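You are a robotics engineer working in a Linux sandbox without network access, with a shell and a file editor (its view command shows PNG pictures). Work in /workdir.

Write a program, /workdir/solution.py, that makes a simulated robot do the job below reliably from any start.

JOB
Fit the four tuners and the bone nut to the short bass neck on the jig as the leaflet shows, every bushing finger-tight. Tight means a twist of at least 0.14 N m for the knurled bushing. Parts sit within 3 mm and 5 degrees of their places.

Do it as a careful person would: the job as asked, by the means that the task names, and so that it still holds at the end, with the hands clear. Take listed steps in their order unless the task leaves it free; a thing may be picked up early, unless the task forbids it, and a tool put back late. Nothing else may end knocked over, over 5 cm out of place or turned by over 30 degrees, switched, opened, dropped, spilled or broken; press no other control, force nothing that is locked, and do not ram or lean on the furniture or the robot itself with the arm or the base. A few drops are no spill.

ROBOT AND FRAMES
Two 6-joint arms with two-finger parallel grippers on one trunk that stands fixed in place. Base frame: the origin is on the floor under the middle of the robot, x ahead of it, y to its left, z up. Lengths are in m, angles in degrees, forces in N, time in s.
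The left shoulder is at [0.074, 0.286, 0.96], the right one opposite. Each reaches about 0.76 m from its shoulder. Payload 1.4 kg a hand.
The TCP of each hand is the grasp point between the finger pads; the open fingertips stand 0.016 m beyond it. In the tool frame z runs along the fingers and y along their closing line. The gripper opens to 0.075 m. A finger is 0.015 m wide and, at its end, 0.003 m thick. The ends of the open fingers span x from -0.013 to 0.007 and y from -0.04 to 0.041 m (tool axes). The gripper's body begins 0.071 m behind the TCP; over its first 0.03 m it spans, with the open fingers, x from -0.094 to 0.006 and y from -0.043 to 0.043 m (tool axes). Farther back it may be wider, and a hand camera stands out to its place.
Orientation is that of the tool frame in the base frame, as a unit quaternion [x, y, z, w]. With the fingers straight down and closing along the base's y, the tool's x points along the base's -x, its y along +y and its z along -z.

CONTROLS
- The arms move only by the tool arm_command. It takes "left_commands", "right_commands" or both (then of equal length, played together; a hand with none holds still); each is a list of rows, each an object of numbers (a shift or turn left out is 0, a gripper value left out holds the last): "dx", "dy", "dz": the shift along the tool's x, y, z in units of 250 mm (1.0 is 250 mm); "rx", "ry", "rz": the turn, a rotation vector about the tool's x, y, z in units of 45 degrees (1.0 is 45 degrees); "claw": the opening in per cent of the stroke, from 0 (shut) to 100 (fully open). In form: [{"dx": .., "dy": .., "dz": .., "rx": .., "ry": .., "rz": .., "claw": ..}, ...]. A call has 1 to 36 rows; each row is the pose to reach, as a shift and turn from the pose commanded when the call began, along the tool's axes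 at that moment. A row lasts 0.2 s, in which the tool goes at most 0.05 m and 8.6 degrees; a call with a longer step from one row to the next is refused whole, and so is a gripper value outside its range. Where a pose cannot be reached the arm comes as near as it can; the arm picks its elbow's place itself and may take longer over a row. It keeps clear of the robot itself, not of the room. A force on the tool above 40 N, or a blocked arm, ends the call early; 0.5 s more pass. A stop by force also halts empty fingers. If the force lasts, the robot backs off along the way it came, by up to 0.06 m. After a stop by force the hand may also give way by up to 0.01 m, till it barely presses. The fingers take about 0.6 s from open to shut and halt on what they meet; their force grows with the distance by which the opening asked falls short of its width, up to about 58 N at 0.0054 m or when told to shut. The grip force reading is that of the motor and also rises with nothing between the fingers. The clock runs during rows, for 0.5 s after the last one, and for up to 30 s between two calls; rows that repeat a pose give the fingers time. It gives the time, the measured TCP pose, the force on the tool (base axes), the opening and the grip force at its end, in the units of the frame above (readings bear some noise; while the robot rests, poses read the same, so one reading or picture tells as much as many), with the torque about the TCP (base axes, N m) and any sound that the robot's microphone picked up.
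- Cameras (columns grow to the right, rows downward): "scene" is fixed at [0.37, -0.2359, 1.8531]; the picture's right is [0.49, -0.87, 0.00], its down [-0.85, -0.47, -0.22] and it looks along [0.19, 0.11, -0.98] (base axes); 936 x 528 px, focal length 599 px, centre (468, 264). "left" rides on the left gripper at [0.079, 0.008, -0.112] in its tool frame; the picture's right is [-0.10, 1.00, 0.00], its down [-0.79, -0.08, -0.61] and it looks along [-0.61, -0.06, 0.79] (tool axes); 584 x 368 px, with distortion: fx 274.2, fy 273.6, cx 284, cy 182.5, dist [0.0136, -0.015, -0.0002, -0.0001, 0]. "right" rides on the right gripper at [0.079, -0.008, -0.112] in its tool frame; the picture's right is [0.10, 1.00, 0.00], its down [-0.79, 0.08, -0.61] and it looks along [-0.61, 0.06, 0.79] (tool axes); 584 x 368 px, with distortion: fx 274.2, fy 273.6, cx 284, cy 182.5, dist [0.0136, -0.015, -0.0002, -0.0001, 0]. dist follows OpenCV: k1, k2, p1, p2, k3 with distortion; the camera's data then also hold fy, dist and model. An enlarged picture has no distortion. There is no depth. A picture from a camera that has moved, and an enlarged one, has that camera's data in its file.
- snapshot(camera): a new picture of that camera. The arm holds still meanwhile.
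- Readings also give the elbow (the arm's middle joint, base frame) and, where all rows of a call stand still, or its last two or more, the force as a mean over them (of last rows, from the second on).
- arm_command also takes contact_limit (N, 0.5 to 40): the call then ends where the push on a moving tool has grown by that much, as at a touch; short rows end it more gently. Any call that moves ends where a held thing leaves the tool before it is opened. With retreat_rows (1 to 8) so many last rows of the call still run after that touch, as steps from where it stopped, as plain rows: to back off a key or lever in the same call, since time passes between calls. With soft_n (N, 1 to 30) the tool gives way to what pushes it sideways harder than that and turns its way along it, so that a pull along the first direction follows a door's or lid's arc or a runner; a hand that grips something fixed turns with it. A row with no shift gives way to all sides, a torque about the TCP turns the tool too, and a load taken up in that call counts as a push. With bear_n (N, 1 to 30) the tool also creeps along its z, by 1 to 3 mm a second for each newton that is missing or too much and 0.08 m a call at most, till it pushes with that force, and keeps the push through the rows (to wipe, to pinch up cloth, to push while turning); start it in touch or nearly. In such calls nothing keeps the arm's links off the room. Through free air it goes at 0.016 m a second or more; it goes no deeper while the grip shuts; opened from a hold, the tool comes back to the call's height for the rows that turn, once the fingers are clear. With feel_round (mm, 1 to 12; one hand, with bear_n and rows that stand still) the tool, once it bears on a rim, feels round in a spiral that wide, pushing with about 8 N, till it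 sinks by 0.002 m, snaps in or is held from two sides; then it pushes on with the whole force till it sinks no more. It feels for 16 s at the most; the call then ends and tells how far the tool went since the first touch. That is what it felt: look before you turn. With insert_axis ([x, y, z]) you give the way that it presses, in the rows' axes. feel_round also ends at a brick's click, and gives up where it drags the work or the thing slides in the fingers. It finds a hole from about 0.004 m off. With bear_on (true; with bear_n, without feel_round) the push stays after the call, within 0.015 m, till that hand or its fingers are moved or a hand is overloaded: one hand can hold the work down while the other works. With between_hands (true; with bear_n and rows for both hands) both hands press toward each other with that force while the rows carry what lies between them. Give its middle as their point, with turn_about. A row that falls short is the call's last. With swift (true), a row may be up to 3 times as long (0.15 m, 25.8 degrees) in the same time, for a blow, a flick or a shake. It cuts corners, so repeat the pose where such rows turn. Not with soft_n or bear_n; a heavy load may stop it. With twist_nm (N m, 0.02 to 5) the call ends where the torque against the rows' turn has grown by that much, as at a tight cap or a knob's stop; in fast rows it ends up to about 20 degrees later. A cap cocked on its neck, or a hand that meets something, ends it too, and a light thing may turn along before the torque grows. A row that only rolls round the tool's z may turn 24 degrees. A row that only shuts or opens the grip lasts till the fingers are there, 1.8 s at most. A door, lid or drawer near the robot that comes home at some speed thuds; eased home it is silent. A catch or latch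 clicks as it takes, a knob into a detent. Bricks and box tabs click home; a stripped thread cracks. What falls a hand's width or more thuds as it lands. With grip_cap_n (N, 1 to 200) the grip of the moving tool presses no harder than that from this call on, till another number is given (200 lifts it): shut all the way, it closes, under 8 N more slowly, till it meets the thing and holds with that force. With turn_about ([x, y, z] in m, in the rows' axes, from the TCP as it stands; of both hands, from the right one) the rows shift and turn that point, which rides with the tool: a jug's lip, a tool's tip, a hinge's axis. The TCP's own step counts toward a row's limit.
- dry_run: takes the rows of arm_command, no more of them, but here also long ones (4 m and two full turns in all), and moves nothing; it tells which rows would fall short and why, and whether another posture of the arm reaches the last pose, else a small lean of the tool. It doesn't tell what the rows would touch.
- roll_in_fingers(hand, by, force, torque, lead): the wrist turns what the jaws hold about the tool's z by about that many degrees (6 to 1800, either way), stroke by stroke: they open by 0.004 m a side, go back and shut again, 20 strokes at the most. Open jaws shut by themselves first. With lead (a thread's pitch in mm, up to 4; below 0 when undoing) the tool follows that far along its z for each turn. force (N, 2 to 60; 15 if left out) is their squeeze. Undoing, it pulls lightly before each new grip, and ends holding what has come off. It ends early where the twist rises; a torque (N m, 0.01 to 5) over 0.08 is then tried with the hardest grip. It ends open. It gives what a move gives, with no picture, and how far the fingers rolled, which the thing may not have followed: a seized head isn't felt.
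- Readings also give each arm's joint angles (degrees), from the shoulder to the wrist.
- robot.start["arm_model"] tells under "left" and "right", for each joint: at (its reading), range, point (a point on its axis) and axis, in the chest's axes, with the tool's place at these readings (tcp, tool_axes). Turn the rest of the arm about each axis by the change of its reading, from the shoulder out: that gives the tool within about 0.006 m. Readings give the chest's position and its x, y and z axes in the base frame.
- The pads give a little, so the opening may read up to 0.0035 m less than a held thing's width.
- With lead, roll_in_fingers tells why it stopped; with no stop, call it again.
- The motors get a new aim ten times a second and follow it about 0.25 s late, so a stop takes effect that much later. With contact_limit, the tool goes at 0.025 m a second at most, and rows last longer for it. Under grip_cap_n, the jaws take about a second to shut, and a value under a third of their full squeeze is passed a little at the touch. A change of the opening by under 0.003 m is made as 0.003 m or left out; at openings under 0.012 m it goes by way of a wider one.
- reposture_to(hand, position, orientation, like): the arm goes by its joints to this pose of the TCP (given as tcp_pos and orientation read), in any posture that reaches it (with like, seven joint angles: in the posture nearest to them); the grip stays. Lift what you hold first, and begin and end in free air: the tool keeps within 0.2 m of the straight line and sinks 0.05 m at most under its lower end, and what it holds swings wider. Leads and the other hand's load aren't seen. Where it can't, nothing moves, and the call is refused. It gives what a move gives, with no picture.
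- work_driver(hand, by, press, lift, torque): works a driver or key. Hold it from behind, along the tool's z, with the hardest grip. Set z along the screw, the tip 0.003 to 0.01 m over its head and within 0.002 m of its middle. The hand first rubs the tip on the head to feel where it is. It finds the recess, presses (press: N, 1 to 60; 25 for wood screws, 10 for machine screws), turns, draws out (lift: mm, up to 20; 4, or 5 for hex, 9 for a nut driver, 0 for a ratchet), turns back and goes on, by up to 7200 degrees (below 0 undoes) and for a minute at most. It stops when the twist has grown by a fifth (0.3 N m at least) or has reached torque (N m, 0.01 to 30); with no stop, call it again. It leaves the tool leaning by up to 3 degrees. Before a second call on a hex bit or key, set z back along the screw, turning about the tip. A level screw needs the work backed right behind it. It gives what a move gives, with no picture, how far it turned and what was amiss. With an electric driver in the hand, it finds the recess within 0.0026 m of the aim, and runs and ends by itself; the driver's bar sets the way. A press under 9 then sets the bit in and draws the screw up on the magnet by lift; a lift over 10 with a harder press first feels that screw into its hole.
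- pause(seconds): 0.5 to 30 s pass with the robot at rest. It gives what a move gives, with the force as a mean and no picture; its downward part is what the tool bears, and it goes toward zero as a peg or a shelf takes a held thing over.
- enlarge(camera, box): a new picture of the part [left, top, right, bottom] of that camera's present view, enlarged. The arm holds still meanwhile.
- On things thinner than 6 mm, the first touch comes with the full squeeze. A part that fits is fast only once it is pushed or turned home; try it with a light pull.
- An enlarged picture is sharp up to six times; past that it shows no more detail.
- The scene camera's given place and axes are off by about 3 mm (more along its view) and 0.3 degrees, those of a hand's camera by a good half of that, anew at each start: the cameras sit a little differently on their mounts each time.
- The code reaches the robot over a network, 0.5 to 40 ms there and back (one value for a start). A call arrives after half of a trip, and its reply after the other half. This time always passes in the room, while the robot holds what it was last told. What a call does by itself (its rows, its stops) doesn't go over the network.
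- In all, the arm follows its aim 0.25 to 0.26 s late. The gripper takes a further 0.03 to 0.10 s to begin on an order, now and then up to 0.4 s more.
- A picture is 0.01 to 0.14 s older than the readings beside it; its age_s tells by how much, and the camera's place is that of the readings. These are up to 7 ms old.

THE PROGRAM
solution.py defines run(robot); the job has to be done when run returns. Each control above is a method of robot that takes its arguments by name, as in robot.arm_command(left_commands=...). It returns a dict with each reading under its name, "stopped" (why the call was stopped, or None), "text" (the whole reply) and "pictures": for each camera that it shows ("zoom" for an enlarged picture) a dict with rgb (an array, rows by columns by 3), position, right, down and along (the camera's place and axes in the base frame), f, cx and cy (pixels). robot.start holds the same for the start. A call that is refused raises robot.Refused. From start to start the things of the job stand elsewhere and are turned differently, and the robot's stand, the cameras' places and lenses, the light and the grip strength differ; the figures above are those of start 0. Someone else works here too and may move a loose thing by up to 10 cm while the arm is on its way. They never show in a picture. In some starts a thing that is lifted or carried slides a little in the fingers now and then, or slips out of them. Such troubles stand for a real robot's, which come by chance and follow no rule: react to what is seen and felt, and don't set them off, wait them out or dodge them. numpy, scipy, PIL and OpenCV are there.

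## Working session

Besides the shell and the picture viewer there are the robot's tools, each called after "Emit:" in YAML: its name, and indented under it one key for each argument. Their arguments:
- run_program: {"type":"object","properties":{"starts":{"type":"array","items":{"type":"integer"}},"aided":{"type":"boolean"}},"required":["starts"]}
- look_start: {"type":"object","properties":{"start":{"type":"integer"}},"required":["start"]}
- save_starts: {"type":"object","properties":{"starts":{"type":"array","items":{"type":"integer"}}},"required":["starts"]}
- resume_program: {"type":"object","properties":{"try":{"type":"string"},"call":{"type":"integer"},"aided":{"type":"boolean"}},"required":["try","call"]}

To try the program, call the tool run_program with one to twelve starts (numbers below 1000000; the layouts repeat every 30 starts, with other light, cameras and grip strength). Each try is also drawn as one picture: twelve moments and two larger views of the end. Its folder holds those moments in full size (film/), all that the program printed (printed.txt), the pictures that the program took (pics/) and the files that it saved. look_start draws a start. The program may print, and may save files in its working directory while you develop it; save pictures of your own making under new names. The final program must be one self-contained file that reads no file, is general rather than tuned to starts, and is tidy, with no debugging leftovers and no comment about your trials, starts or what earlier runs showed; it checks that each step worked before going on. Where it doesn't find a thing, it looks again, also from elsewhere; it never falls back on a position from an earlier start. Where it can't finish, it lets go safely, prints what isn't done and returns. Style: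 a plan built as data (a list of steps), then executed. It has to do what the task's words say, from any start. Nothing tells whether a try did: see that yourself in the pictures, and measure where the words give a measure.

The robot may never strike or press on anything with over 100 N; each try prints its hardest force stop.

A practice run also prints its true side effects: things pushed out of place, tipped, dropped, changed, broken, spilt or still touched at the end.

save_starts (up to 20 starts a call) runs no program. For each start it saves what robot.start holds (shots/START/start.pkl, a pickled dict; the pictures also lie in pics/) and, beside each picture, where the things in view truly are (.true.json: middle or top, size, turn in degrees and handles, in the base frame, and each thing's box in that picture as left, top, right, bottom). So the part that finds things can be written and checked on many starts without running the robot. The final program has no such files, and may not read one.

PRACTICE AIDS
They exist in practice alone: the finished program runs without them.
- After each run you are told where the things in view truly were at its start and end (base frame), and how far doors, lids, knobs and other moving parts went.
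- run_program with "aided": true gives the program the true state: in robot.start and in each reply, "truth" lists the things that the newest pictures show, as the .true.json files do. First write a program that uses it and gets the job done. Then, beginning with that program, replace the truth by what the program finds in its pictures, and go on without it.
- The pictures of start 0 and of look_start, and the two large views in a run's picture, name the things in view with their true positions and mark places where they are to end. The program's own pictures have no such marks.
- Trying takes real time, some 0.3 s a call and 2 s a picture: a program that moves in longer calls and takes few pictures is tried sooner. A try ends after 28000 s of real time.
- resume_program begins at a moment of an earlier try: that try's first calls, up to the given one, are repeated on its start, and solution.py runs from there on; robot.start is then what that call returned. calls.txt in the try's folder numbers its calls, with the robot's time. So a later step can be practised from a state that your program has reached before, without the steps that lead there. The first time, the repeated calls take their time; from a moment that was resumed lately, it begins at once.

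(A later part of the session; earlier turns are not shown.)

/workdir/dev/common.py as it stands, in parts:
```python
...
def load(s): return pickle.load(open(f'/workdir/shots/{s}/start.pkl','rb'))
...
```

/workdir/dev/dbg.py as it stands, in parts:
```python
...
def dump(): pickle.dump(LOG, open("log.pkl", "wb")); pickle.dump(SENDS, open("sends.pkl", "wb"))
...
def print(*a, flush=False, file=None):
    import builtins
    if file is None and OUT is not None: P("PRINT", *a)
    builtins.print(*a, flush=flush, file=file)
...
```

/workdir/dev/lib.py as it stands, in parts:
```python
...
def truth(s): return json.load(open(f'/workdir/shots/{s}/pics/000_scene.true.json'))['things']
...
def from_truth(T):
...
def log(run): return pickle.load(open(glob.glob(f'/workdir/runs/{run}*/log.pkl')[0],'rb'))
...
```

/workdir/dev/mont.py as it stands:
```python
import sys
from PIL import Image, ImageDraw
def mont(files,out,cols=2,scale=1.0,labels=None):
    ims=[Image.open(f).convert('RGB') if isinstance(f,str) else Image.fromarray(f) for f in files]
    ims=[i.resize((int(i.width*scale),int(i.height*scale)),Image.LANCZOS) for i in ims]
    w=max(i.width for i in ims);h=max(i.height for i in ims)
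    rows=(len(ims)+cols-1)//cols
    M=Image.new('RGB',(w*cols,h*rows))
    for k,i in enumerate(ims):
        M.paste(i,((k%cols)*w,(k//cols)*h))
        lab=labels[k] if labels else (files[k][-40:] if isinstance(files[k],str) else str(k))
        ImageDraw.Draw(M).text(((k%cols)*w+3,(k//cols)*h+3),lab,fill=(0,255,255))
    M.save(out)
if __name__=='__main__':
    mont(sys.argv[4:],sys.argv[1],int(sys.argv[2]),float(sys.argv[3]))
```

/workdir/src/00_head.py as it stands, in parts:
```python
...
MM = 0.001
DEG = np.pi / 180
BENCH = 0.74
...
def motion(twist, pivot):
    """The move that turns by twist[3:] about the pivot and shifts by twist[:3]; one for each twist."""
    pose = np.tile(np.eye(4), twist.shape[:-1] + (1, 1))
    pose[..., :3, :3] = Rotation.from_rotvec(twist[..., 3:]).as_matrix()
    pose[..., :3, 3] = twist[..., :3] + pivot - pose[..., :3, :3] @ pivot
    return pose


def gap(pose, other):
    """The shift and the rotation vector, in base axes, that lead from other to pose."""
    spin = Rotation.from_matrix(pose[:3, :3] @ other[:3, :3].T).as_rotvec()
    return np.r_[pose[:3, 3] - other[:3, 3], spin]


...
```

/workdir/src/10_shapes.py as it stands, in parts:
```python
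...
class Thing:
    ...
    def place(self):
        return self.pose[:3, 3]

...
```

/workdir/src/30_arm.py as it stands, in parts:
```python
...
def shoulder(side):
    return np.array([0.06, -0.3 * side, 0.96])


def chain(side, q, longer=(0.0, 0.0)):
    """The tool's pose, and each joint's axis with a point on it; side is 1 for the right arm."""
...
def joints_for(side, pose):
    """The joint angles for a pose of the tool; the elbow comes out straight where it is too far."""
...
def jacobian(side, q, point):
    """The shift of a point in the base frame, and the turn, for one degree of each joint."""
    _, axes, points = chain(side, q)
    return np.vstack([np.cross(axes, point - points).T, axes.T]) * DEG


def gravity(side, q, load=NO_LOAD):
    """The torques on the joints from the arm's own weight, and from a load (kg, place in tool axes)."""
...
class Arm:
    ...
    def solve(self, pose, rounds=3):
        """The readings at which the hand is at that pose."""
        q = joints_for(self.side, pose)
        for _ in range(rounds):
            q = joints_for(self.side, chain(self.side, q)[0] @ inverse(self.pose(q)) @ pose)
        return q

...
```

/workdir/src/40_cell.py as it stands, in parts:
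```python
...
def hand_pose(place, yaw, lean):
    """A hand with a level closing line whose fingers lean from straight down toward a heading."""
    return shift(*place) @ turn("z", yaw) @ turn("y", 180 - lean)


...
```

```bash
cd /workdir/dev; cat > t60.py <<'E'
from lib import *
from scipy.optimize import least_squares
from multiprocessing import Pool
np.set_printoptions(precision=1,linewidth=220,formatter={'float':lambda x:'%5.1f'%x})
D=pickle.load(open('looks26.pkl','rb'))+[d for d in pickle.load(open('looks24.pkl','rb')) if d['run']!='024_start0' or d['side']==1]
def six(g): return np.r_[g[:3] / MM, g[3:] / DEG]
def steady(d):
    s=d['last']
    return s is None or abs(s['q0'][2]-s['q1'][2])<1.5 or min(s['q0'][2],s['q1'][2])>62
def ext(side,q,c):
    return np.linalg.solve(jacobian(side,q,chain(side,q)[0][:3,3]),np.r_[c,0,0,0])
def model(d,p):
    q,side=d['q'],d['side']
    u=q+ext(side,q,p[6:9]*MM)
    b=u+p[:6]+d['play']; b[1:4]+=p[15:18]*sum(gravity(side,q,d['load']))[1:4]
    return motion(np.r_[p[9:12]*MM,p[12:15]*DEG],np.array([.55,0,BENCH]))@chain(side,b)[0]
P0=np.r_[np.zeros(15),.07,0,.2];SP=np.r_[[5]*6,[40]*3,9,9,2,.3,.3,.3,.04,.1,.2]
def world(r):
    s=r.split('start')[1];L=log(r);st=[e for e in L if e['state']['loose']][0]['state']
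    T=from_truth(truth(s));A=[];B=[]
    for k,p in st['loose']:
        c=[t for t in T if t.kind==k]
        t=min(c,key=lambda t:np.linalg.norm(t.place-p[:3,3]))
        if k!='rest' and np.linalg.norm(t.place-p[:3,3])<.025: A.append(t.place[:2]);B.append(p[:2,3])
    A,B=np.array(A),np.array(B);X=A-[.55,0]
    M=np.concatenate([np.c_[np.ones(len(A)),np.zeros(len(A)),-X[:,1],X[:,0]],np.c_[np.zeros(len(A)),np.ones(len(A)),X[:,0],X[:,1]]])
    w=np.linalg.lstsq(M,np.r_[(B-A)[:,0],(B-A)[:,1]],rcond=None)[0]
    return w/[MM,MM,DEG,.01]
def job(key):
    r,side=key;E=[];seen=[]
    for d in D:
        if d['run']==r and d['side']==side and d['quality']>0.6 and d['count']>350 and steady(d) and d['held']!='neck':
            if any(np.abs(d['q']-q).max()<2.5 for q in seen): continue
            seen.append(d['q']);E.append(d)
    if len(E)<6: return
    w=world(r);p0=P0.copy();p0[9:11]=w[:2];p0[14]=w[2];sp=SP.copy();sp[9:11]=2;sp[14]=.1
    def res(p): return np.r_[np.concatenate([six(gap(d['tool'],model(d,p)))/[1,1,1,.3,.3,.3] for d in E]),(p-p0)/sp]
    f=least_squares(res,p0,loss='soft_l1',x_scale=sp,max_nfev=25);p=f.x;R=res(p)[:-18].reshape(-1,6)*[1,1,1,.3,.3,.3]
    q0=np.delete(pickle.load(open(f"../shots/{r.split('start')[1]}/start.pkl",'rb'))[('left','right')[side>0]+'_joint angles'],2)
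    b=p[:6].copy();b[1:4]+=p[15:18]*sum(gravity(side,q0))[1:4]
    e0=(jacobian(side,q0,chain(side,q0)[0][:3,3])[:3]@b)/MM
    return key,len(E),p,w,np.sqrt((R**2).mean(0)),q0,e0
if __name__=='__main__':
    with Pool(2) as pool: out=[o for o in pool.map(job,sorted({(d['run'],d['side']) for d in D})) if o]
    pickle.dump(out,open('fit60.pkl','wb'))
    for key,n,p,w,rms,q0,e0 in out:
        print(key[0][4:].ljust(8),'%2d'%key[1],'%2d'%n,'d0',p[:6],'c',p[6:9],'c+e0',p[6:9]+e0,'sw%4.0f'%q0[0],'world',p[9:15],'sag',p[15:]*10,'rms',rms)
    print([(k[0][4:],np.round(w,1).tolist()) for k,n,p,w,*_ in out])
E
time OMP_NUM_THREADS=1 OPENBLAS_NUM_THREADS=1 python t60.py
```

```text
start0    1  7 d0 [  0.6  -1.6   0.5  -0.2   1.2   0.4] c [ -0.1   0.2  -5.6] c+e0 [ -1.1   0.4  -1.4] sw -46 world [  3.7  -1.4  -0.0  -0.1  -0.0  -0.3] sag [  0.7  -0.3   1.9] rms [  0.3   0.6   0.5   0.2   0.1   0.1]
start2   -1 44 d0 [ -0.3   0.2   0.2   1.2  -0.7  -4.2] c [  3.4  -2.7   1.9] c+e0 [ -1.3   1.0   1.1] sw  12 world [  2.4  -0.4   0.2   0.2  -0.5  -0.3] sag [  0.4  -0.3   2.4] rms [  0.6   1.0   0.5   0.2   0.3   0.2]
start3   -1 44 d0 [  0.3  -0.1   0.4  -0.9   1.0  -0.6] c [ -0.4  -1.2   5.1] c+e0 [  2.9  -0.5   2.3] sw  25 world [  3.9  -5.4  -0.0   0.1  -1.0   0.1] sag [  0.6  -0.4   0.8] rms [  1.3   1.0   0.9   0.3   0.4   0.2]
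start9   -1 61 d0 [  0.5  -0.3   0.3   0.6   1.1   2.5] c [  1.6   2.9   2.8] c+e0 [ -1.1   3.2   1.6] sw  33 world [  5.3  -6.9   0.0   0.1  -0.6  -0.0] sag [  0.6  -0.2   2.9] rms [  1.1   1.3   0.6   0.2   0.4   0.3]
start9    1  6 d0 [ -0.1  -0.5  -0.1  -0.0   1.1  -0.2] c [ -3.0   3.8  -1.3] c+e0 [ -4.5   0.4   0.8] sw -38 world [  2.7  -6.2   0.0  -0.2  -0.1   0.0] sag [  0.6  -0.2   1.6] rms [  0.6   0.9   0.3   0.3   0.2   0.1]
start0   -1 42 d0 [  0.4  -0.3   0.2   2.8   1.4   2.1] c [  6.6  -0.1   1.3] c+e0 [ -0.5   8.2   1.0] sw  45 world [  9.0  -2.2   0.1  -0.1  -0.5  -0.3] sag [  0.6  -0.3   2.5] rms [  0.8   0.8   0.7   0.2   0.3   0.3]
start0    1 10 d0 [  0.3  -1.1  -0.3  -0.0   1.0   0.3] c [ -0.5   1.6  -2.9] c+e0 [ -0.9   0.2   1.1] sw -46 world [  3.6  -1.4  -0.0   0.1  -0.2  -0.3] sag [  0.8   0.3   1.7] rms [  0.6   0.7   0.7   0.3   0.3   0.1]
start10  -1 36 d0 [ -0.4  -0.4   0.3   0.8  -1.0   2.5] c [  5.2   0.3  -0.1] c+e0 [ -0.3  -2.4  -0.3] sw   6 world [  4.7   4.4   0.3   0.1  -0.4   0.2] sag [  0.5   0.3   0.6] rms [  0.8   1.1   0.6   0.2   0.2   0.2]
start11  -1 22 d0 [ -0.1  -0.5  -0.5  -2.3  -0.8   1.8] c [ -2.3   4.0   0.1] c+e0 [  7.4  -5.5   1.7] sw  33 world [-19.0  -3.6  -0.2   0.3   0.0   0.0] sag [  0.7  -0.4   8.1] rms [  1.4   2.4   0.6   0.2   0.7   0.2]
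start11   1  6 d0 [  0.3  -1.3   0.5   3.7   1.1   0.6] c [ 16.1   2.0  -4.5] c+e0 [  0.5  10.6   0.4] sw -34 world [ -6.9  -4.4  -0.0  -0.2  -0.2   0.0] sag [  0.8   0.0   1.7] rms [  0.4   1.1   0.3   0.2   0.1   0.1]
start4   -1 27 d0 [  0.4   1.2  -0.6   6.6   2.4   0.9] c [ 23.6  -3.6   4.0] c+e0 [ -0.8   5.9   3.4] sw  11 world [ 11.8  -2.9   0.1   0.1  -0.9  -0.2] sag [  0.2   0.3   2.4] rms [  0.7   1.3   1.0   0.2   0.2   0.2]
start5   -1 31 d0 [  0.3   0.3  -0.2  -4.3  -0.2   2.2] c [-17.8   2.5   5.0] c+e0 [ -1.2  -5.5  -0.4] sw  15 world [  2.0   0.2   0.8   0.1  -0.5  -0.1] sag [  0.1   0.6   3.6] rms [  0.5   0.8   0.5   0.2   0.2   0.2]
start6   -1 28 d0 [  0.9  -1.1   0.4   2.9   2.8  -2.8] c [ 11.2  -5.0  -1.2] c+e0 [ -0.8   4.9   1.2] sw  19 world [ -2.3   0.3   0.1  -0.4  -0.1  -0.3] sag [  0.9  -0.0   2.5] rms [  0.5   0.9   0.6   0.3   0.6   0.3]
start7   -1 35 d0 [ -0.5  -0.4   0.5   3.5   0.2  -0.8] c [ 12.2  -3.2   2.6] c+e0 [ -2.7   5.7   3.2] sw  19 world [ 12.5   1.9   0.4   0.1  -0.6  -0.6] sag [  0.6  -0.1   2.9] rms [  0.8   1.5   1.0   0.2   0.2   0.2]
start8   -1 29 d0 [  0.2  -0.1   0.6   1.2   0.5  -0.3] c [  8.9  -2.3   2.9] c+e0 [  2.9  -6.7   0.1] sw -41 world [  1.3  -4.7   0.2  -0.1  -0.7  -0.1] sag [  0.4   0.0   1.8] rms [  0.8   1.2   1.0   0.2   0.2   0.4]
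[('start0', [3.7, -1.4, -0.3, -0.1]), ('start2', [-1.1, -0.5, -0.3, 0.0]), ('start3', [3.6, -5.7, 0.1, -0.0]), ('start9', [2.7, -6.2, 0.0, -0.1]), ('start9', [2.7, -6.2, 0.0, -0.1]), ('start0', [3.7, -1.4, -0.3, -0.1]), ('start0', [3.7, -1.4, -0.3, -0.1]), ('start10', [3.4, 4.1, 0.2, -0.6]), ('start11', [-6.7, -4.3, 0.0, 0.2]), ('start11', [-6.7, -4.3, 0.0, 0.2]), ('start4', [8.5, -2.5, -0.2, 0.4]), ('start5', [-0.5, -0.4, -0.1, -0.4]), ('start6', [-4.2, 0.6, -0.3, -0.1]), ('start7', [9.4, 1.8, -0.6, 0.3]), ('start8', [-1.2, -4.7, -0.0, -0.3])]
real	0m23.184s
user	0m38.408s
sys	0m0.348s
```

```bash
cd /workdir/dev; cat mock.py; cat > t61.py <<'E'
from lib import *
np.set_printoptions(precision=1,linewidth=220,formatter={'float':lambda x:'%5.1f'%x})
out=pickle.load(open('fit60.pkl','rb'))
for r in (0.3,0.4):
  for z in (0.85,0.96):
    R=[]
    for key,n,p,w,rms,q0,e0 in out:
        side=key[1];q=joints_for(side,hand_pose(shoulder(side)*[1,1,0]+[r,0,z],0,0))
        R.append(p[6:9]+jacobian(side,q,chain(side,q)[0][:3,3])[:3]@p[:6]/MM)
    R=np.array(R);print(r,z,q,'mean',R.mean(0),'sd',R.std(0))
print(np.array([o[2][:6] for o in out]).std(0),np.array([o[2][:6] for o in out]).mean(0))
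E
python t61.py; grep -n "room(\|strain(\|LIMITS\|\.q\b" ../src/[4-9]*.py
```

```text
"""Kinematic mock: perfect looks, ideal friction. usage: mock.py start..."""
import sys,pickle,os,numpy as np,time
G={'__name__':'sol'};exec(compile(open('/workdir/solution.py').read(),'/workdir/solution.py','exec'),G)
globals().update({k:v for k,v in G.items() if not k.startswith('__')})
class Robot:
    Refused=RuntimeError
    def __init__(s,n):
        s.start=pickle.load(open(f'/workdir/shots/{n}/start.pkl','rb'));s.r=dict(s.start,stopped=None,text='');s.aim={};s.t=0;s.n=n
    def put(s,h,q):
        side=1 if h=='right' else -1
        s.r[h+'_joint angles']=np.insert(q,2,0);s.r[h+'_tcp_pos']=chain(side,q)[0][:3,3];s.r['time_s']=s.t
    def reposture_to(s,hand,like,**k):
        s.aim[hand]=np.delete(like,2);s.put(hand,s.aim[hand]);s.t+=2;return dict(s.r)
    def arm_command(s,**k):
        for h in('left','right'):
            rows=k.get(h+'_commands')
            if not rows: continue
            assert len(rows)<=36
            side=1 if h=='right' else -1;T0=chain(side,s.aim[h])[0];q=np.delete(s.r[h+'_joint angles'],2);A=[a for a in CELL[0].arms if a.name==h][0]
            for r in rows:
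                T=T0@motion(np.array([r[a] for a in('dx','dy','dz','rx','ry','rz')])*np.repeat([.25,45*DEG],3),np.zeros(3))
                aim=s.aim[h]=joints_for(side,T);s.t+=.2
                for _ in range(2): q=np.clip(q,aim-(A.aim_for(q,1)-q),aim-(A.aim_for(q,-1)-q))
                if 'claw' in r: s.r[h+'_grip_width']=max(r['claw']*.00075,getattr(A,'mock_width',0))
            s.put(h,q)
        s.t+=.5;return dict(s.r)
    def pause(s,seconds): s.t+=seconds;return dict(s.r)
CELL=[]
def survey(self):
    CELL[:]=[self]
    for a in self.arms: self.park(a)
    if self.walls: return
    L=pickle.load(open(f'/workdir/dev/layouts.pkl','rb'))[self.robot.r.n if hasattr(self.robot.r,'n') else self.robot.n]
    self.loose=[Thing(*t) for t in L if t[0]!='jig'];self.fitted['jig',0]=[Thing(*t) for t in L if t[0]=='jig'][0]
    rightmost=min(t.skin()[:,1].min() for t in self.things)
    self.walls=[Thing('rear',self.jig.pose),Thing('side',standing(self.jig.place[0],rightmost-.05))]
def look(self,arm,*a,**k): arm.mount=np.eye(4)
Cell.survey=survey;Cell.look=look;Cell.refit=lambda *a,**k:0.9;Cell.close_up=lambda *a:None;Spanner.look=lambda s:None;G["nut_from_above"]=lambda c:c.fitted["nut",0]
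if os.path.exists('/workdir/dev/mock_extra.py'): exec(open('/workdir/dev/mock_extra.py').read())
os.makedirs('/tmp/mock',exist_ok=True);os.chdir('/tmp/mock')
for n in sys.argv[1:]:
    t0=time.time();R=Robot(int(n));G['run'](R);print('mock',n,'sim %.0f s, cpu %.0f s'%(R.t,time.time()-t0))
0.3 0.85 [ -0.0  22.1 108.6  49.3  90.0  -0.0] mean [ -0.2   0.1   3.0] sd [  3.8   1.1   1.6]
0.3 0.96 [ -0.0  15.9  91.0  73.1  90.0  -0.0] mean [ -0.7   0.1   2.9] sd [  3.4   1.1   1.6]
0.4 0.85 [ -0.0  42.9  75.3  61.8  90.0  -0.0] mean [ -0.0   0.1   3.6] sd [  3.7   1.1   1.8]
0.4 0.96 [ -0.0  41.7  52.3  86.1  90.0  -0.0] mean [ -0.5   0.1   3.6] sd [  3.3   1.1   1.8]
[  0.4   0.7   0.4   2.6   1.1   1.9] [  0.2  -0.4   0.1   1.0   0.7   0.3]
../src/40_cell.py:75:                     if taken.headroom(np.array([(*pose[:2, 3], BENCH + MM)])) > 0]
../src/40_cell.py:120:            tool = chain(arm.side, arm.q)[0]
../src/40_cell.py:173:        return [np.clip(arm.solve(middle), *LIMITS)]
../src/40_cell.py:180:        heights = [arm.pose(q)[2, 3] for q in (arm.q, goal)]
../src/40_cell.py:182:            ends = [np.clip(arm.lifted(q, max(level - z, 0)), *LIMITS) for q, z in zip((arm.q, goal), heights)]
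../src/40_cell.py:185:            if all(relief.headroom(apply(arm.pose(q), points)) > 0.012 for q in postures):
../src/40_cell.py:192:        elif np.abs(arm.q - FOLDED).max() > 5:
../src/50_grips.py:45:def strain(q):
../src/50_grips.py:47:    if room(q) < 1:
../src/50_grips.py:49:    margins = np.minimum(q - LIMITS[0], LIMITS[1] - q)
../src/50_grips.py:81:            if room(joints_for(arm.side, hand)) > -10:
../src/50_grips.py:82:                cost = strain(arm.solve(hand, 1))
../src/50_grips.py:85:                    tight = [relief.headroom(points) < 0.5 * MM for relief in self.reliefs]
../src/50_grips.py:86:                    blocked = tight[0] or self.reliefs[0].headroom(apply(hand, closed)) < 0.5 * MM
../src/50_grips.py:143:                if cost < best.cost and self.reliefs[1].headroom(Thing(self.part.kind, pose).skin()) > -MM:
../src/60_moves.py:88:    arm.send([arm.aim_for(arm.q, 0)], hold=1)
../src/65_neck.py:34:        if cost > best.cost or room(joints_for(arm.side, hand)) < -10:
../src/65_neck.py:36:        if around.headroom(apply(hand, skin)) < MM or own.headroom(apply(hand, skin[skin[:, 2] < -0.05])) < MM:
../src/65_neck.py:38:        cost += strain(arm.solve(hand, 1)) + strain(arm.solve(shift(z=0.07) @ hand, 1))
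../src/65_neck.py:41:            total = cost + (roll / 6) ** 2 + sum(strain(arm.solve(hand, 1)) for hand in hands) / 2
../src/65_neck.py:42:            if total < best.cost and around.headroom(apply(hands[1], skin)) > MM:
../src/90_plan.py:18:    elif arm.aim is not None and np.abs(arm.q - FOLDED).max() > 5:
```

```bash
cd /workdir; ls; wc -l src/*; cat src/00_head.py src/30_arm.py
```

```text
dev
pics
runs
shots
solution.py
src
start0
   93 src/00_head.py
  222 src/10_shapes.py
  260 src/20_vision.py
  300 src/30_arm.py
  205 src/40_cell.py
  156 src/50_grips.py
  148 src/60_moves.py
  120 src/65_neck.py
  167 src/70_rings.py
   47 src/90_plan.py
 1718 total
"""Fits four tuners, their washers and bushings, and the bone nut to a bass neck on its jig.

The parts are found by laying edge models over the pictures.  The same models tell where the
hands truly are, and a filter learns from this how the arms depart from their readings.
The jig stands too far off for an upright hand, so the hands work leaning forward.
"""
import collections
import contextlib
import dataclasses
import functools
import itertools

import cv2
import numpy as np
from scipy.spatial import ConvexHull, cKDTree
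from scipy.spatial.transform import Rotation

MM = 0.001
DEG = np.pi / 180
BENCH = 0.74


class Setback(Exception):
    """A step did not do what it should."""


class Halt(Setback):
    """A move was ended early."""


# ---------------------------------------------------------------- poses (4 x 4 matrices)

def shift(x=0.0, y=0.0, z=0.0):
    pose = np.eye(4)
    pose[:3, 3] = x, y, z
    return pose


def turn(axis, degrees):
    i, j = {"x": (1, 2), "y": (2, 0), "z": (0, 1)}[axis]
    pose = np.eye(4)
    pose[i, i] = pose[j, j] = np.cos(degrees * DEG)
    pose[j, i] = np.sin(degrees * DEG)
    pose[i, j] = -pose[j, i]
    return pose


def inverse(pose):
    out = np.eye(4)
    out[:3, :3] = pose[:3, :3].T
    out[:3, 3] = -pose[:3, :3].T @ pose[:3, 3]
    return out


def apply(pose, points):
    return np.asarray(points, float) @ pose[:3, :3].T + pose[:3, 3]


def motion(twist, pivot):
    """The move that turns by twist[3:] about the pivot and shifts by twist[:3]; one for each twist."""
    pose = np.tile(np.eye(4), twist.shape[:-1] + (1, 1))
    pose[..., :3, :3] = Rotation.from_rotvec(twist[..., 3:]).as_matrix()
    pose[..., :3, 3] = twist[..., :3] + pivot - pose[..., :3, :3] @ pivot
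    return pose


def gap(pose, other):
    """The shift and the rotation vector, in base axes, that lead from other to pose."""
    spin = Rotation.from_matrix(pose[:3, :3] @ other[:3, :3].T).as_rotvec()
    return np.r_[pose[:3, 3] - other[:3, 3], spin]


def heading(pose):
    return np.arctan2(pose[1, 0], pose[0, 0]) / DEG


def slant(pose):
    return np.arccos(np.clip(pose[2, 2], -1, 1)) / DEG


def wrap(degrees, period=360):
    return (degrees + period / 2) % period - period / 2


def standing(x, y, yaw=0.0, height=0.0):
    return shift(x, y, BENCH + height) @ turn("z", yaw)


def spread(xy, z, tilt, yaw):
    """Standard deviations of a pose, from millimetres and degrees."""
    return np.array([xy * MM, xy * MM, z * MM, tilt * DEG, tilt * DEG, yaw * DEG]) + 1e-7


# ---------------------------------------------------------------- the arms (joints in degrees)

UPPER_ARM, FOREARM, CRANK, WRIST, HAND, TCP_OFFSET = 0.264, 0.2522, 13.76, 0.0739, 0.1664, 0.044
LIMITS = np.array([[-148, -88, CRANK + 6, -88, 2, -118], [173, 118, 175, 88, 178, 118]])
FOLDED = np.array([-80.0, -20, 115, 70, 90, 0])
STIFFNESS = np.array([80.0, 80, 80, 10, 10, 10]) * DEG
BACKLASH = np.array([0.11, 0.06, 0.01, 0.02, 0.09, 0.05])
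SCATTER = np.array([0.12, 0.22, 0.4, 0.25, 0.15, 0.14])
LEAST_STEP = np.array([0.15, 0.45, 0.5, 0.2, 0.15, 0.15])
JOINT_SETS = [np.flatnonzero(chosen) for chosen in itertools.product((0, 1), repeat=6)][1:]
TRIMS = 14
STROKE = 0.075
PAD = np.array([2.0, 0.0, 10.3]) * MM
NO_LOAD = (0.0, (0, 0, 0))

# What the filter learns: joint offsets, the shoulder's pose, two link lengths, the give of three
# joints under gravity, and a rest that holds only near the present posture.
ERROR_START = np.r_[np.zeros(14), 0.07, 0.0, 0.2, np.zeros(6)]
ERROR_SPREAD = np.r_[1.2, 0.8, 0.8, 1.2, 2.5, 2.5, spread(7, 2, 0.5, 0.1), 1.5 * MM, 1.5 * MM,
                     0.04, 0.1, 0.2, spread(0.8, 0.8, 0.17, 0.17)]
LOCAL = slice(17, 23)


def shoulder(side):
    return np.array([0.06, -0.3 * side, 0.96])


def chain(side, q, longer=(0.0, 0.0)):
    """The tool's pose, and each joint's axis with a point on it; side is 1 for the right arm."""
    swing = shift(*shoulder(side)) @ turn("z", side * q[0])
    pitches = np.array([q[1], q[1] + q[2] - CRANK, q[1] + q[2] + q[3]]) * DEG
    lengths = np.array([UPPER_ARM + longer[0], FOREARM + longer[1], WRIST])
    local = np.zeros((6, 3))
    local[2:5, 0], local[2:5, 2] = (lengths * np.sin(pitches)).cumsum(), (lengths * np.cos(pitches)).cumsum()
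    local[1:, 0] += 0.02
    local[5] = local[4]
    wrist = swing @ shift(*local[4]) @ turn("y", pitches[2] / DEG) @ turn("x", side * (q[4] - 90))
    axes = np.array([(0, 0, side), *[swing[:3, 1]] * 3, side * wrist[:3, 0], side * wrist[:3, 2]])
    return wrist @ turn("z", side * q[5]) @ shift(TCP_OFFSET, 0, HAND), axes, apply(swing, local)


def joints_for(side, pose):
    """The joint angles for a pose of the tool; the elbow comes out straight where it is too far."""
    wrist = apply(pose, (-TCP_OFFSET, 0, -HAND)) - shoulder(side)
    swing = np.arctan2(wrist[1], wrist[0]) / DEG
    local = turn("z", -swing) @ pose
    across, pitch = np.arcsin(np.clip(-local[1, 2], -1, 1)), np.arctan2(local[0, 2], local[2, 2]) % (2 * np.pi)
    roll = heading(turn("x", -across / DEG) @ turn("y", -pitch / DEG) @ local)
    out, up = np.hypot(*wrist[:2]) - 0.02 - WRIST * np.sin(pitch), wrist[2] - WRIST * np.cos(pitch)
    bend = np.arccos(np.clip((out ** 2 + up ** 2 - UPPER_ARM ** 2 - FOREARM ** 2)
                             / (2 * UPPER_ARM * FOREARM), -1, 1))
    lift = np.arctan2(out, up) - np.arctan2(FOREARM * np.sin(bend), UPPER_ARM + FOREARM * np.cos(bend))
    return np.array([side * swing, lift / DEG, bend / DEG + CRANK, (pitch - lift - bend) / DEG - CRANK,
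                     side * across / DEG + 90, side * roll])


def jacobian(side, q, point):
    """The shift of a point in the base frame, and the turn, for one degree of each joint."""
    _, axes, points = chain(side, q)
    return np.vstack([np.cross(axes, point - points).T, axes.T]) * DEG


def gravity(side, q, load=NO_LOAD):
    """The torques on the joints from the arm's own weight, and from a load (kg, place in tool axes)."""
    tool, axes, points = chain(side, q)
    places = np.vstack([points[2:5], apply(tool, [(-0.041, 0, -0.11), load[1]])])
    lever = places[:, None] - points
    torques = 9.81 * (axes[:, 1] * lever[..., 0] - axes[:, 0] * lever[..., 1])
    carried = np.arange(6) <= np.array([[1], [2], [3], [5]])
    return np.array([1.1, 0.68, 0.22, 1.0]) @ (torques[:4] * carried), load[0] * torques[4]


def room(q):
    """How many degrees the joints keep from their limits."""
    return min((q - LIMITS[0]).min(), (LIMITS[1] - q).min())


class Arm:
    """One arm: where it truly is, and moves that allow for its friction.

    q holds the joints' readings and aim what they were last told; after a halt that is known only
    roughly, and the arm is adrift.  pose() gives the hand's place
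    among the things, as learned from pictures.
    """

    def __init__(self, robot, name):
        self.robot, self.name, self.side = robot, name, 1 if name == "right" else -1
        self.errors, self.doubt = ERROR_START.copy(), np.diag(ERROR_SPREAD ** 2)
        self.q = self.aim = self.mount = self.held = self.grip = self.taken_from = self.held_width = None
        self.play, self.bias, self.bias_doubt = np.zeros(6), np.zeros(6), np.full(6, 0.01)
        self.load, self.adrift = NO_LOAD, True
        self.read(robot.start)
        self.last_seen_at = self.q

    def read(self, reply):
        q = np.delete(reply[self.name + "_joint angles"], 2)
        tool = chain(self.side, q)[0]
        slope = jacobian(self.side, q, tool[:3, 3])[:3]
        q = q + slope.T @ np.linalg.solve(slope @ slope.T + 1.2e-5 * np.eye(3),
                                          reply[self.name + "_tcp_pos"] - tool[:3, 3])
        if self.q is not None:
            step = q - self.q
            self.play = np.clip(self.play - step * (np.abs(step) > 0.07), -BACKLASH, BACKLASH)
        self.q, self.width = q, reply[self.name + "_grip_width"]
        self.force, self.moment = (np.array(reply[self.name + key]) for key in ("_ft_force", "_moment"))
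        if self.held:
            self.held.pose = self.pose() @ self.grip

    # ---- where the hand is

    def pose(self, q=None, errors=None):
        q, errors = self.q if q is None else q, self.errors if errors is None else errors
        bent = q + errors[:6] + self.play
        bent[1:4] += errors[14:17] * sum(gravity(self.side, q, self.load))[1:4]
        tool = motion(errors[6:12], shoulder(self.side)) @ chain(self.side, bent, errors[12:14])[0]
        return motion(errors[LOCAL], tool[:3, 3]) @ tool

    def solve(self, pose, rounds=3):
        """The readings at which the hand is at that pose."""
        q = joints_for(self.side, pose)
        for _ in range(rounds):
            q = joints_for(self.side, chain(self.side, q)[0] @ inverse(self.pose(q)) @ pose)
        return q

    def eye(self):
        """The camera's pose, how it depends on the errors, and its covariance."""
        fade = np.ones(len(self.errors))
        fade[LOCAL] = np.exp(-np.sqrt(np.sum((self.q - self.last_seen_at) ** 2) + 9) / 50)
        self.last_seen_at = self.q
        self.errors = ERROR_START + fade * (self.errors - ERROR_START)
        self.doubt = self.doubt * np.outer(fade, fade) + np.diag((1 - fade ** 2) * ERROR_SPREAD ** 2)
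        eye = self.pose() @ self.mount
        slope = np.stack([gap(self.pose(errors=self.errors + 0.01 * step) @ self.mount, eye) / (0.01 * step.sum())
                          for step in np.diag(ERROR_SPREAD)], 1)
        return eye, slope, slope @ self.doubt @ slope.T

    def learn(self, slope, miss, information):
        """Takes in how far the camera was found from where it was thought to be."""
        noise = slope @ self.doubt @ slope.T + np.diag(spread(0.25, 0.25, 0.05, 0.05) ** 2)
        gain = self.doubt @ slope.T @ information @ np.linalg.inv(noise @ information + np.eye(6))
        self.errors = self.errors + gain @ miss
        self.doubt = self.doubt - gain @ slope @ self.doubt
        if self.held:
            self.held.pose = self.pose() @ self.grip

    def hold(self, part, mass, middle=(0, 0, 0)):
        """Notes that the fingers have shut on a part, which has brought it to their middle."""
        self.held, self.grip = part, inverse(self.pose()) @ part.pose
        self.taken_from, self.held_width = part.pose, self.width
        self.grip[1, 3] -= apply(self.grip, middle)[1]
        self.load = (mass, apply(self.grip, middle))
        part.pose = self.pose() @ self.grip

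    def holding(self):
        return self.held is not None and self.width > max(0.5 * self.held_width, self.held_width - 0.005)

    # ---- moves

    def aim_for(self, q, way):
        """What to tell the joints so that they come to rest at q, each going the given way or not at all."""
        own, load = gravity(self.side, q, self.load)
        torque = np.abs(own + load)
        ahead = np.array([0.22, 0.25, 0.6, 0.42, 0.6, 0.5]) + np.array([0, 0.085, 0, 0.42, 0.4, 0]) * torque
        behind = np.array([0.22, 0.0, 0.82, 0.35, 0.6, 0.5]) + np.array([0, 0.148, 0, 0.62, 0.4, 0]) * torque
        return q + self.bias - load / STIFFNESS + (ahead - behind) / 2 + way * (ahead + behind) / 2

    def send(self, aims, width=None, hold=2, pace=1.0, wait=0, **options):
        """Goes through the aims, in as many rows as the limits of a row ask for."""
        poses, last = [chain(self.side, self.aim)[0]] * (1 + wait), self.aim
        for aim in aims:
            aim = np.clip(aim, *LIMITS)
            for count in itertools.count(1):
                steps = [chain(self.side, q)[0] for q in np.linspace(last, aim, count + 1)]
                gaps = np.array([gap(b, a) for a, b in zip(steps, steps[1:])]).reshape(-1, 2, 3)
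                if (np.linalg.norm(gaps, axis=2) < pace * np.array([0.049, 8.4 * DEG])).all():
                    break
            poses, last = poses + steps[1:], aim
        poses += poses[-1:] * hold
        self.aim = last
        for first in range(0, len(poses) - 1, 36):
            rows = []
            for pose in poses[first + 1:first + 37]:
                twist = gap(inverse(poses[first]) @ pose, np.eye(4)) / np.repeat([0.25, 45 * DEG], 3)
                rows.append(dict(zip(("dx", "dy", "dz", "rx", "ry", "rz"), twist.tolist())))
                if width is not None:
                    rows[-1]["claw"] = float(np.clip(100 * width / STROKE, 0, 100))
            reply = self.robot.arm_command(**{self.name + "_commands": rows}, **options)
            self.read(reply)
            if reply["stopped"]:
                self.aim, self.adrift = self.q, True
                raise Halt(f"the {self.name} arm was stopped: {reply['stopped']}")

    def reposture(self, q):
        """Goes to a posture by the robot's own means, after which its aim is known again."""
        tool = chain(self.side, q)[0]
        self.read(self.robot.reposture_to(
            hand=self.name, position=tool[:3, 3].tolist(), like=np.insert(q, 2, 0).tolist(),
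            orientation=Rotation.from_matrix(tool[:3, :3]).as_quat().tolist()))
        self.aim, self.adrift = np.array(q, float), False

    def find_aim(self):
        """Ends being adrift; the hand has to be in free air."""
        if self.adrift:
            self.reposture(np.clip(self.aim_for(self.q, 0), LIMITS[0] + 1, LIMITS[1] - 1))

    def aims_along(self, path):
        aims = []
        for start, end in zip([self.q] + list(path), path):
            way = np.sign(end - start) * (np.abs(end - start) > 0.12)
            if np.abs(end - start).max() > 12:
                aims.append(self.aim_for(start + (end - start) * 3 / np.abs(end - start).max(), way))
            if way.any():
                aims.append(self.aim_for(end, way))
        return aims

    def follow(self, path, **options):
        """Goes through the postures of a path."""
        self.send(self.aims_along(path), **options)

    def line(self, target, pace=0.4, **options):
        """Goes straight to a pose."""
        start = self.pose()
        way = gap(target, start)
        count = int(max(np.linalg.norm(way[:3]) / 0.015, np.linalg.norm(way[3:]) / (6 * DEG))) + 1
        self.follow([self.solve(motion(way * share, start[:3, 3]) @ start)
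                     for share in np.arange(1, count + 1) / count], pace=pace, **options)

    def slope(self, point=PAD, q=None):
        """How a point of the hand shifts, and the hand turns, for one degree of each joint."""
        q = self.q if q is None else q
        return jacobian(self.side, q, apply(chain(self.side, q)[0], point))

    def lifted(self, q, height, joints=(1, 3)):
        """The posture with the pads that much higher, by the shoulder and the wrist alone."""
        q, goal = np.array(q, float), apply(chain(self.side, q)[0], PAD) + (0, 0, height)
        rows = slice(2 if len(joints) == 1 else 0, 3)
        for _ in range(3):
            miss = goal - apply(chain(self.side, q)[0], PAD)
            q[list(joints)] += np.linalg.lstsq(self.slope(PAD, q)[rows, joints], miss[rows], rcond=None)[0]
        return q

    def rise(self, height, **options):
        """Goes straight up or down, while the joints that land least exactly stay stuck."""
        count = int(abs(height) / 0.012) + 1
        self.follow([self.lifted(self.q, height * (i + 1) / count) for i in range(count)], **options)

    def press(self, depth, push=0.0):
        """Lowers the hand by the shoulder alone, which then pushes as if to go further by push."""
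        way = np.eye(6)[1]
        self.send([self.aim_for(self.q, 0)] + [self.aim_for(self.lifted(self.q, -share * (depth + push), (1,)), way)
                                               for share in np.linspace(0, 1, 5)])

    def step(self, change):
        """Turns some joints a little and leaves the others stuck."""
        way, start = np.sign(change), self.q
        goal = start + (self.play + change + way * BACKLASH) * np.abs(way)
        aim = self.aim_for(goal, way)
        further = way * (way * (self.aim - aim) + 0.18).clip(0)
        self.send([aim + further])
        moved = way * (self.q - start) > 0.1
        gain = moved * self.bias_doubt / (self.bias_doubt + SCATTER ** 2)
        self.bias += gain * (goal + further - self.q).clip(-2, 2)
        self.bias_doubt = (1 - gain) * self.bias_doubt + 0.02 * SCATTER ** 2

    def miss(self, target, point, hover=None):
        """How far a point of the hand is from its target, and how the joints change that.

        With hover, the hand should stand that much higher, on the arc along which press() goes.
        """
        miss, slope = gap(target @ shift(*point), self.pose() @ shift(*point)), self.slope(point)
        if hover is None:
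            return miss, slope
        shear = np.eye(6)
        shear[:, 2] = -slope[:, 1] / slope[2, 1]
        shear[2, 2] = 1
        return shear @ miss + hover * np.eye(6)[2], shear @ slope

    def settle(self, target, tolerance, point=PAD, hover=None, tries=TRIMS):
        """Trims the hand's pose, by the joints that land most exactly and ever less strictly.

        It tells how many steps that took.
        """
        for steps in range(tries):
            miss, slope = self.miss(target, point, hover)
            miss, slope = miss / tolerance, slope / tolerance[:, None]
            if np.abs(miss).max() < max(1, 0.7 + 0.1 * steps):
                return steps
            options = []
            for joints in JOINT_SETS:
                some, change = slope[:, joints], np.zeros(6)
                change[joints] = np.linalg.solve(some.T @ some + 0.02 * np.eye(len(joints)), some.T @ miss)
                change[joints] = np.copysign(np.abs(change).clip(LEAST_STEP, 6), change)[joints]
                rest = np.abs(miss - slope @ change)
                options.append((4 * np.sum((rest - 0.5).clip(0) ** 2) + 0.3 * rest @ rest
                                + 0.15 * np.sum((some * SCATTER[joints]) ** 2), change))
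            self.step(min(options, key=lambda option: option[0])[1])
        return tries

    def fingers(self, width, hold=3, **options):
        self.send([self.aim], width, hold, **options)
```

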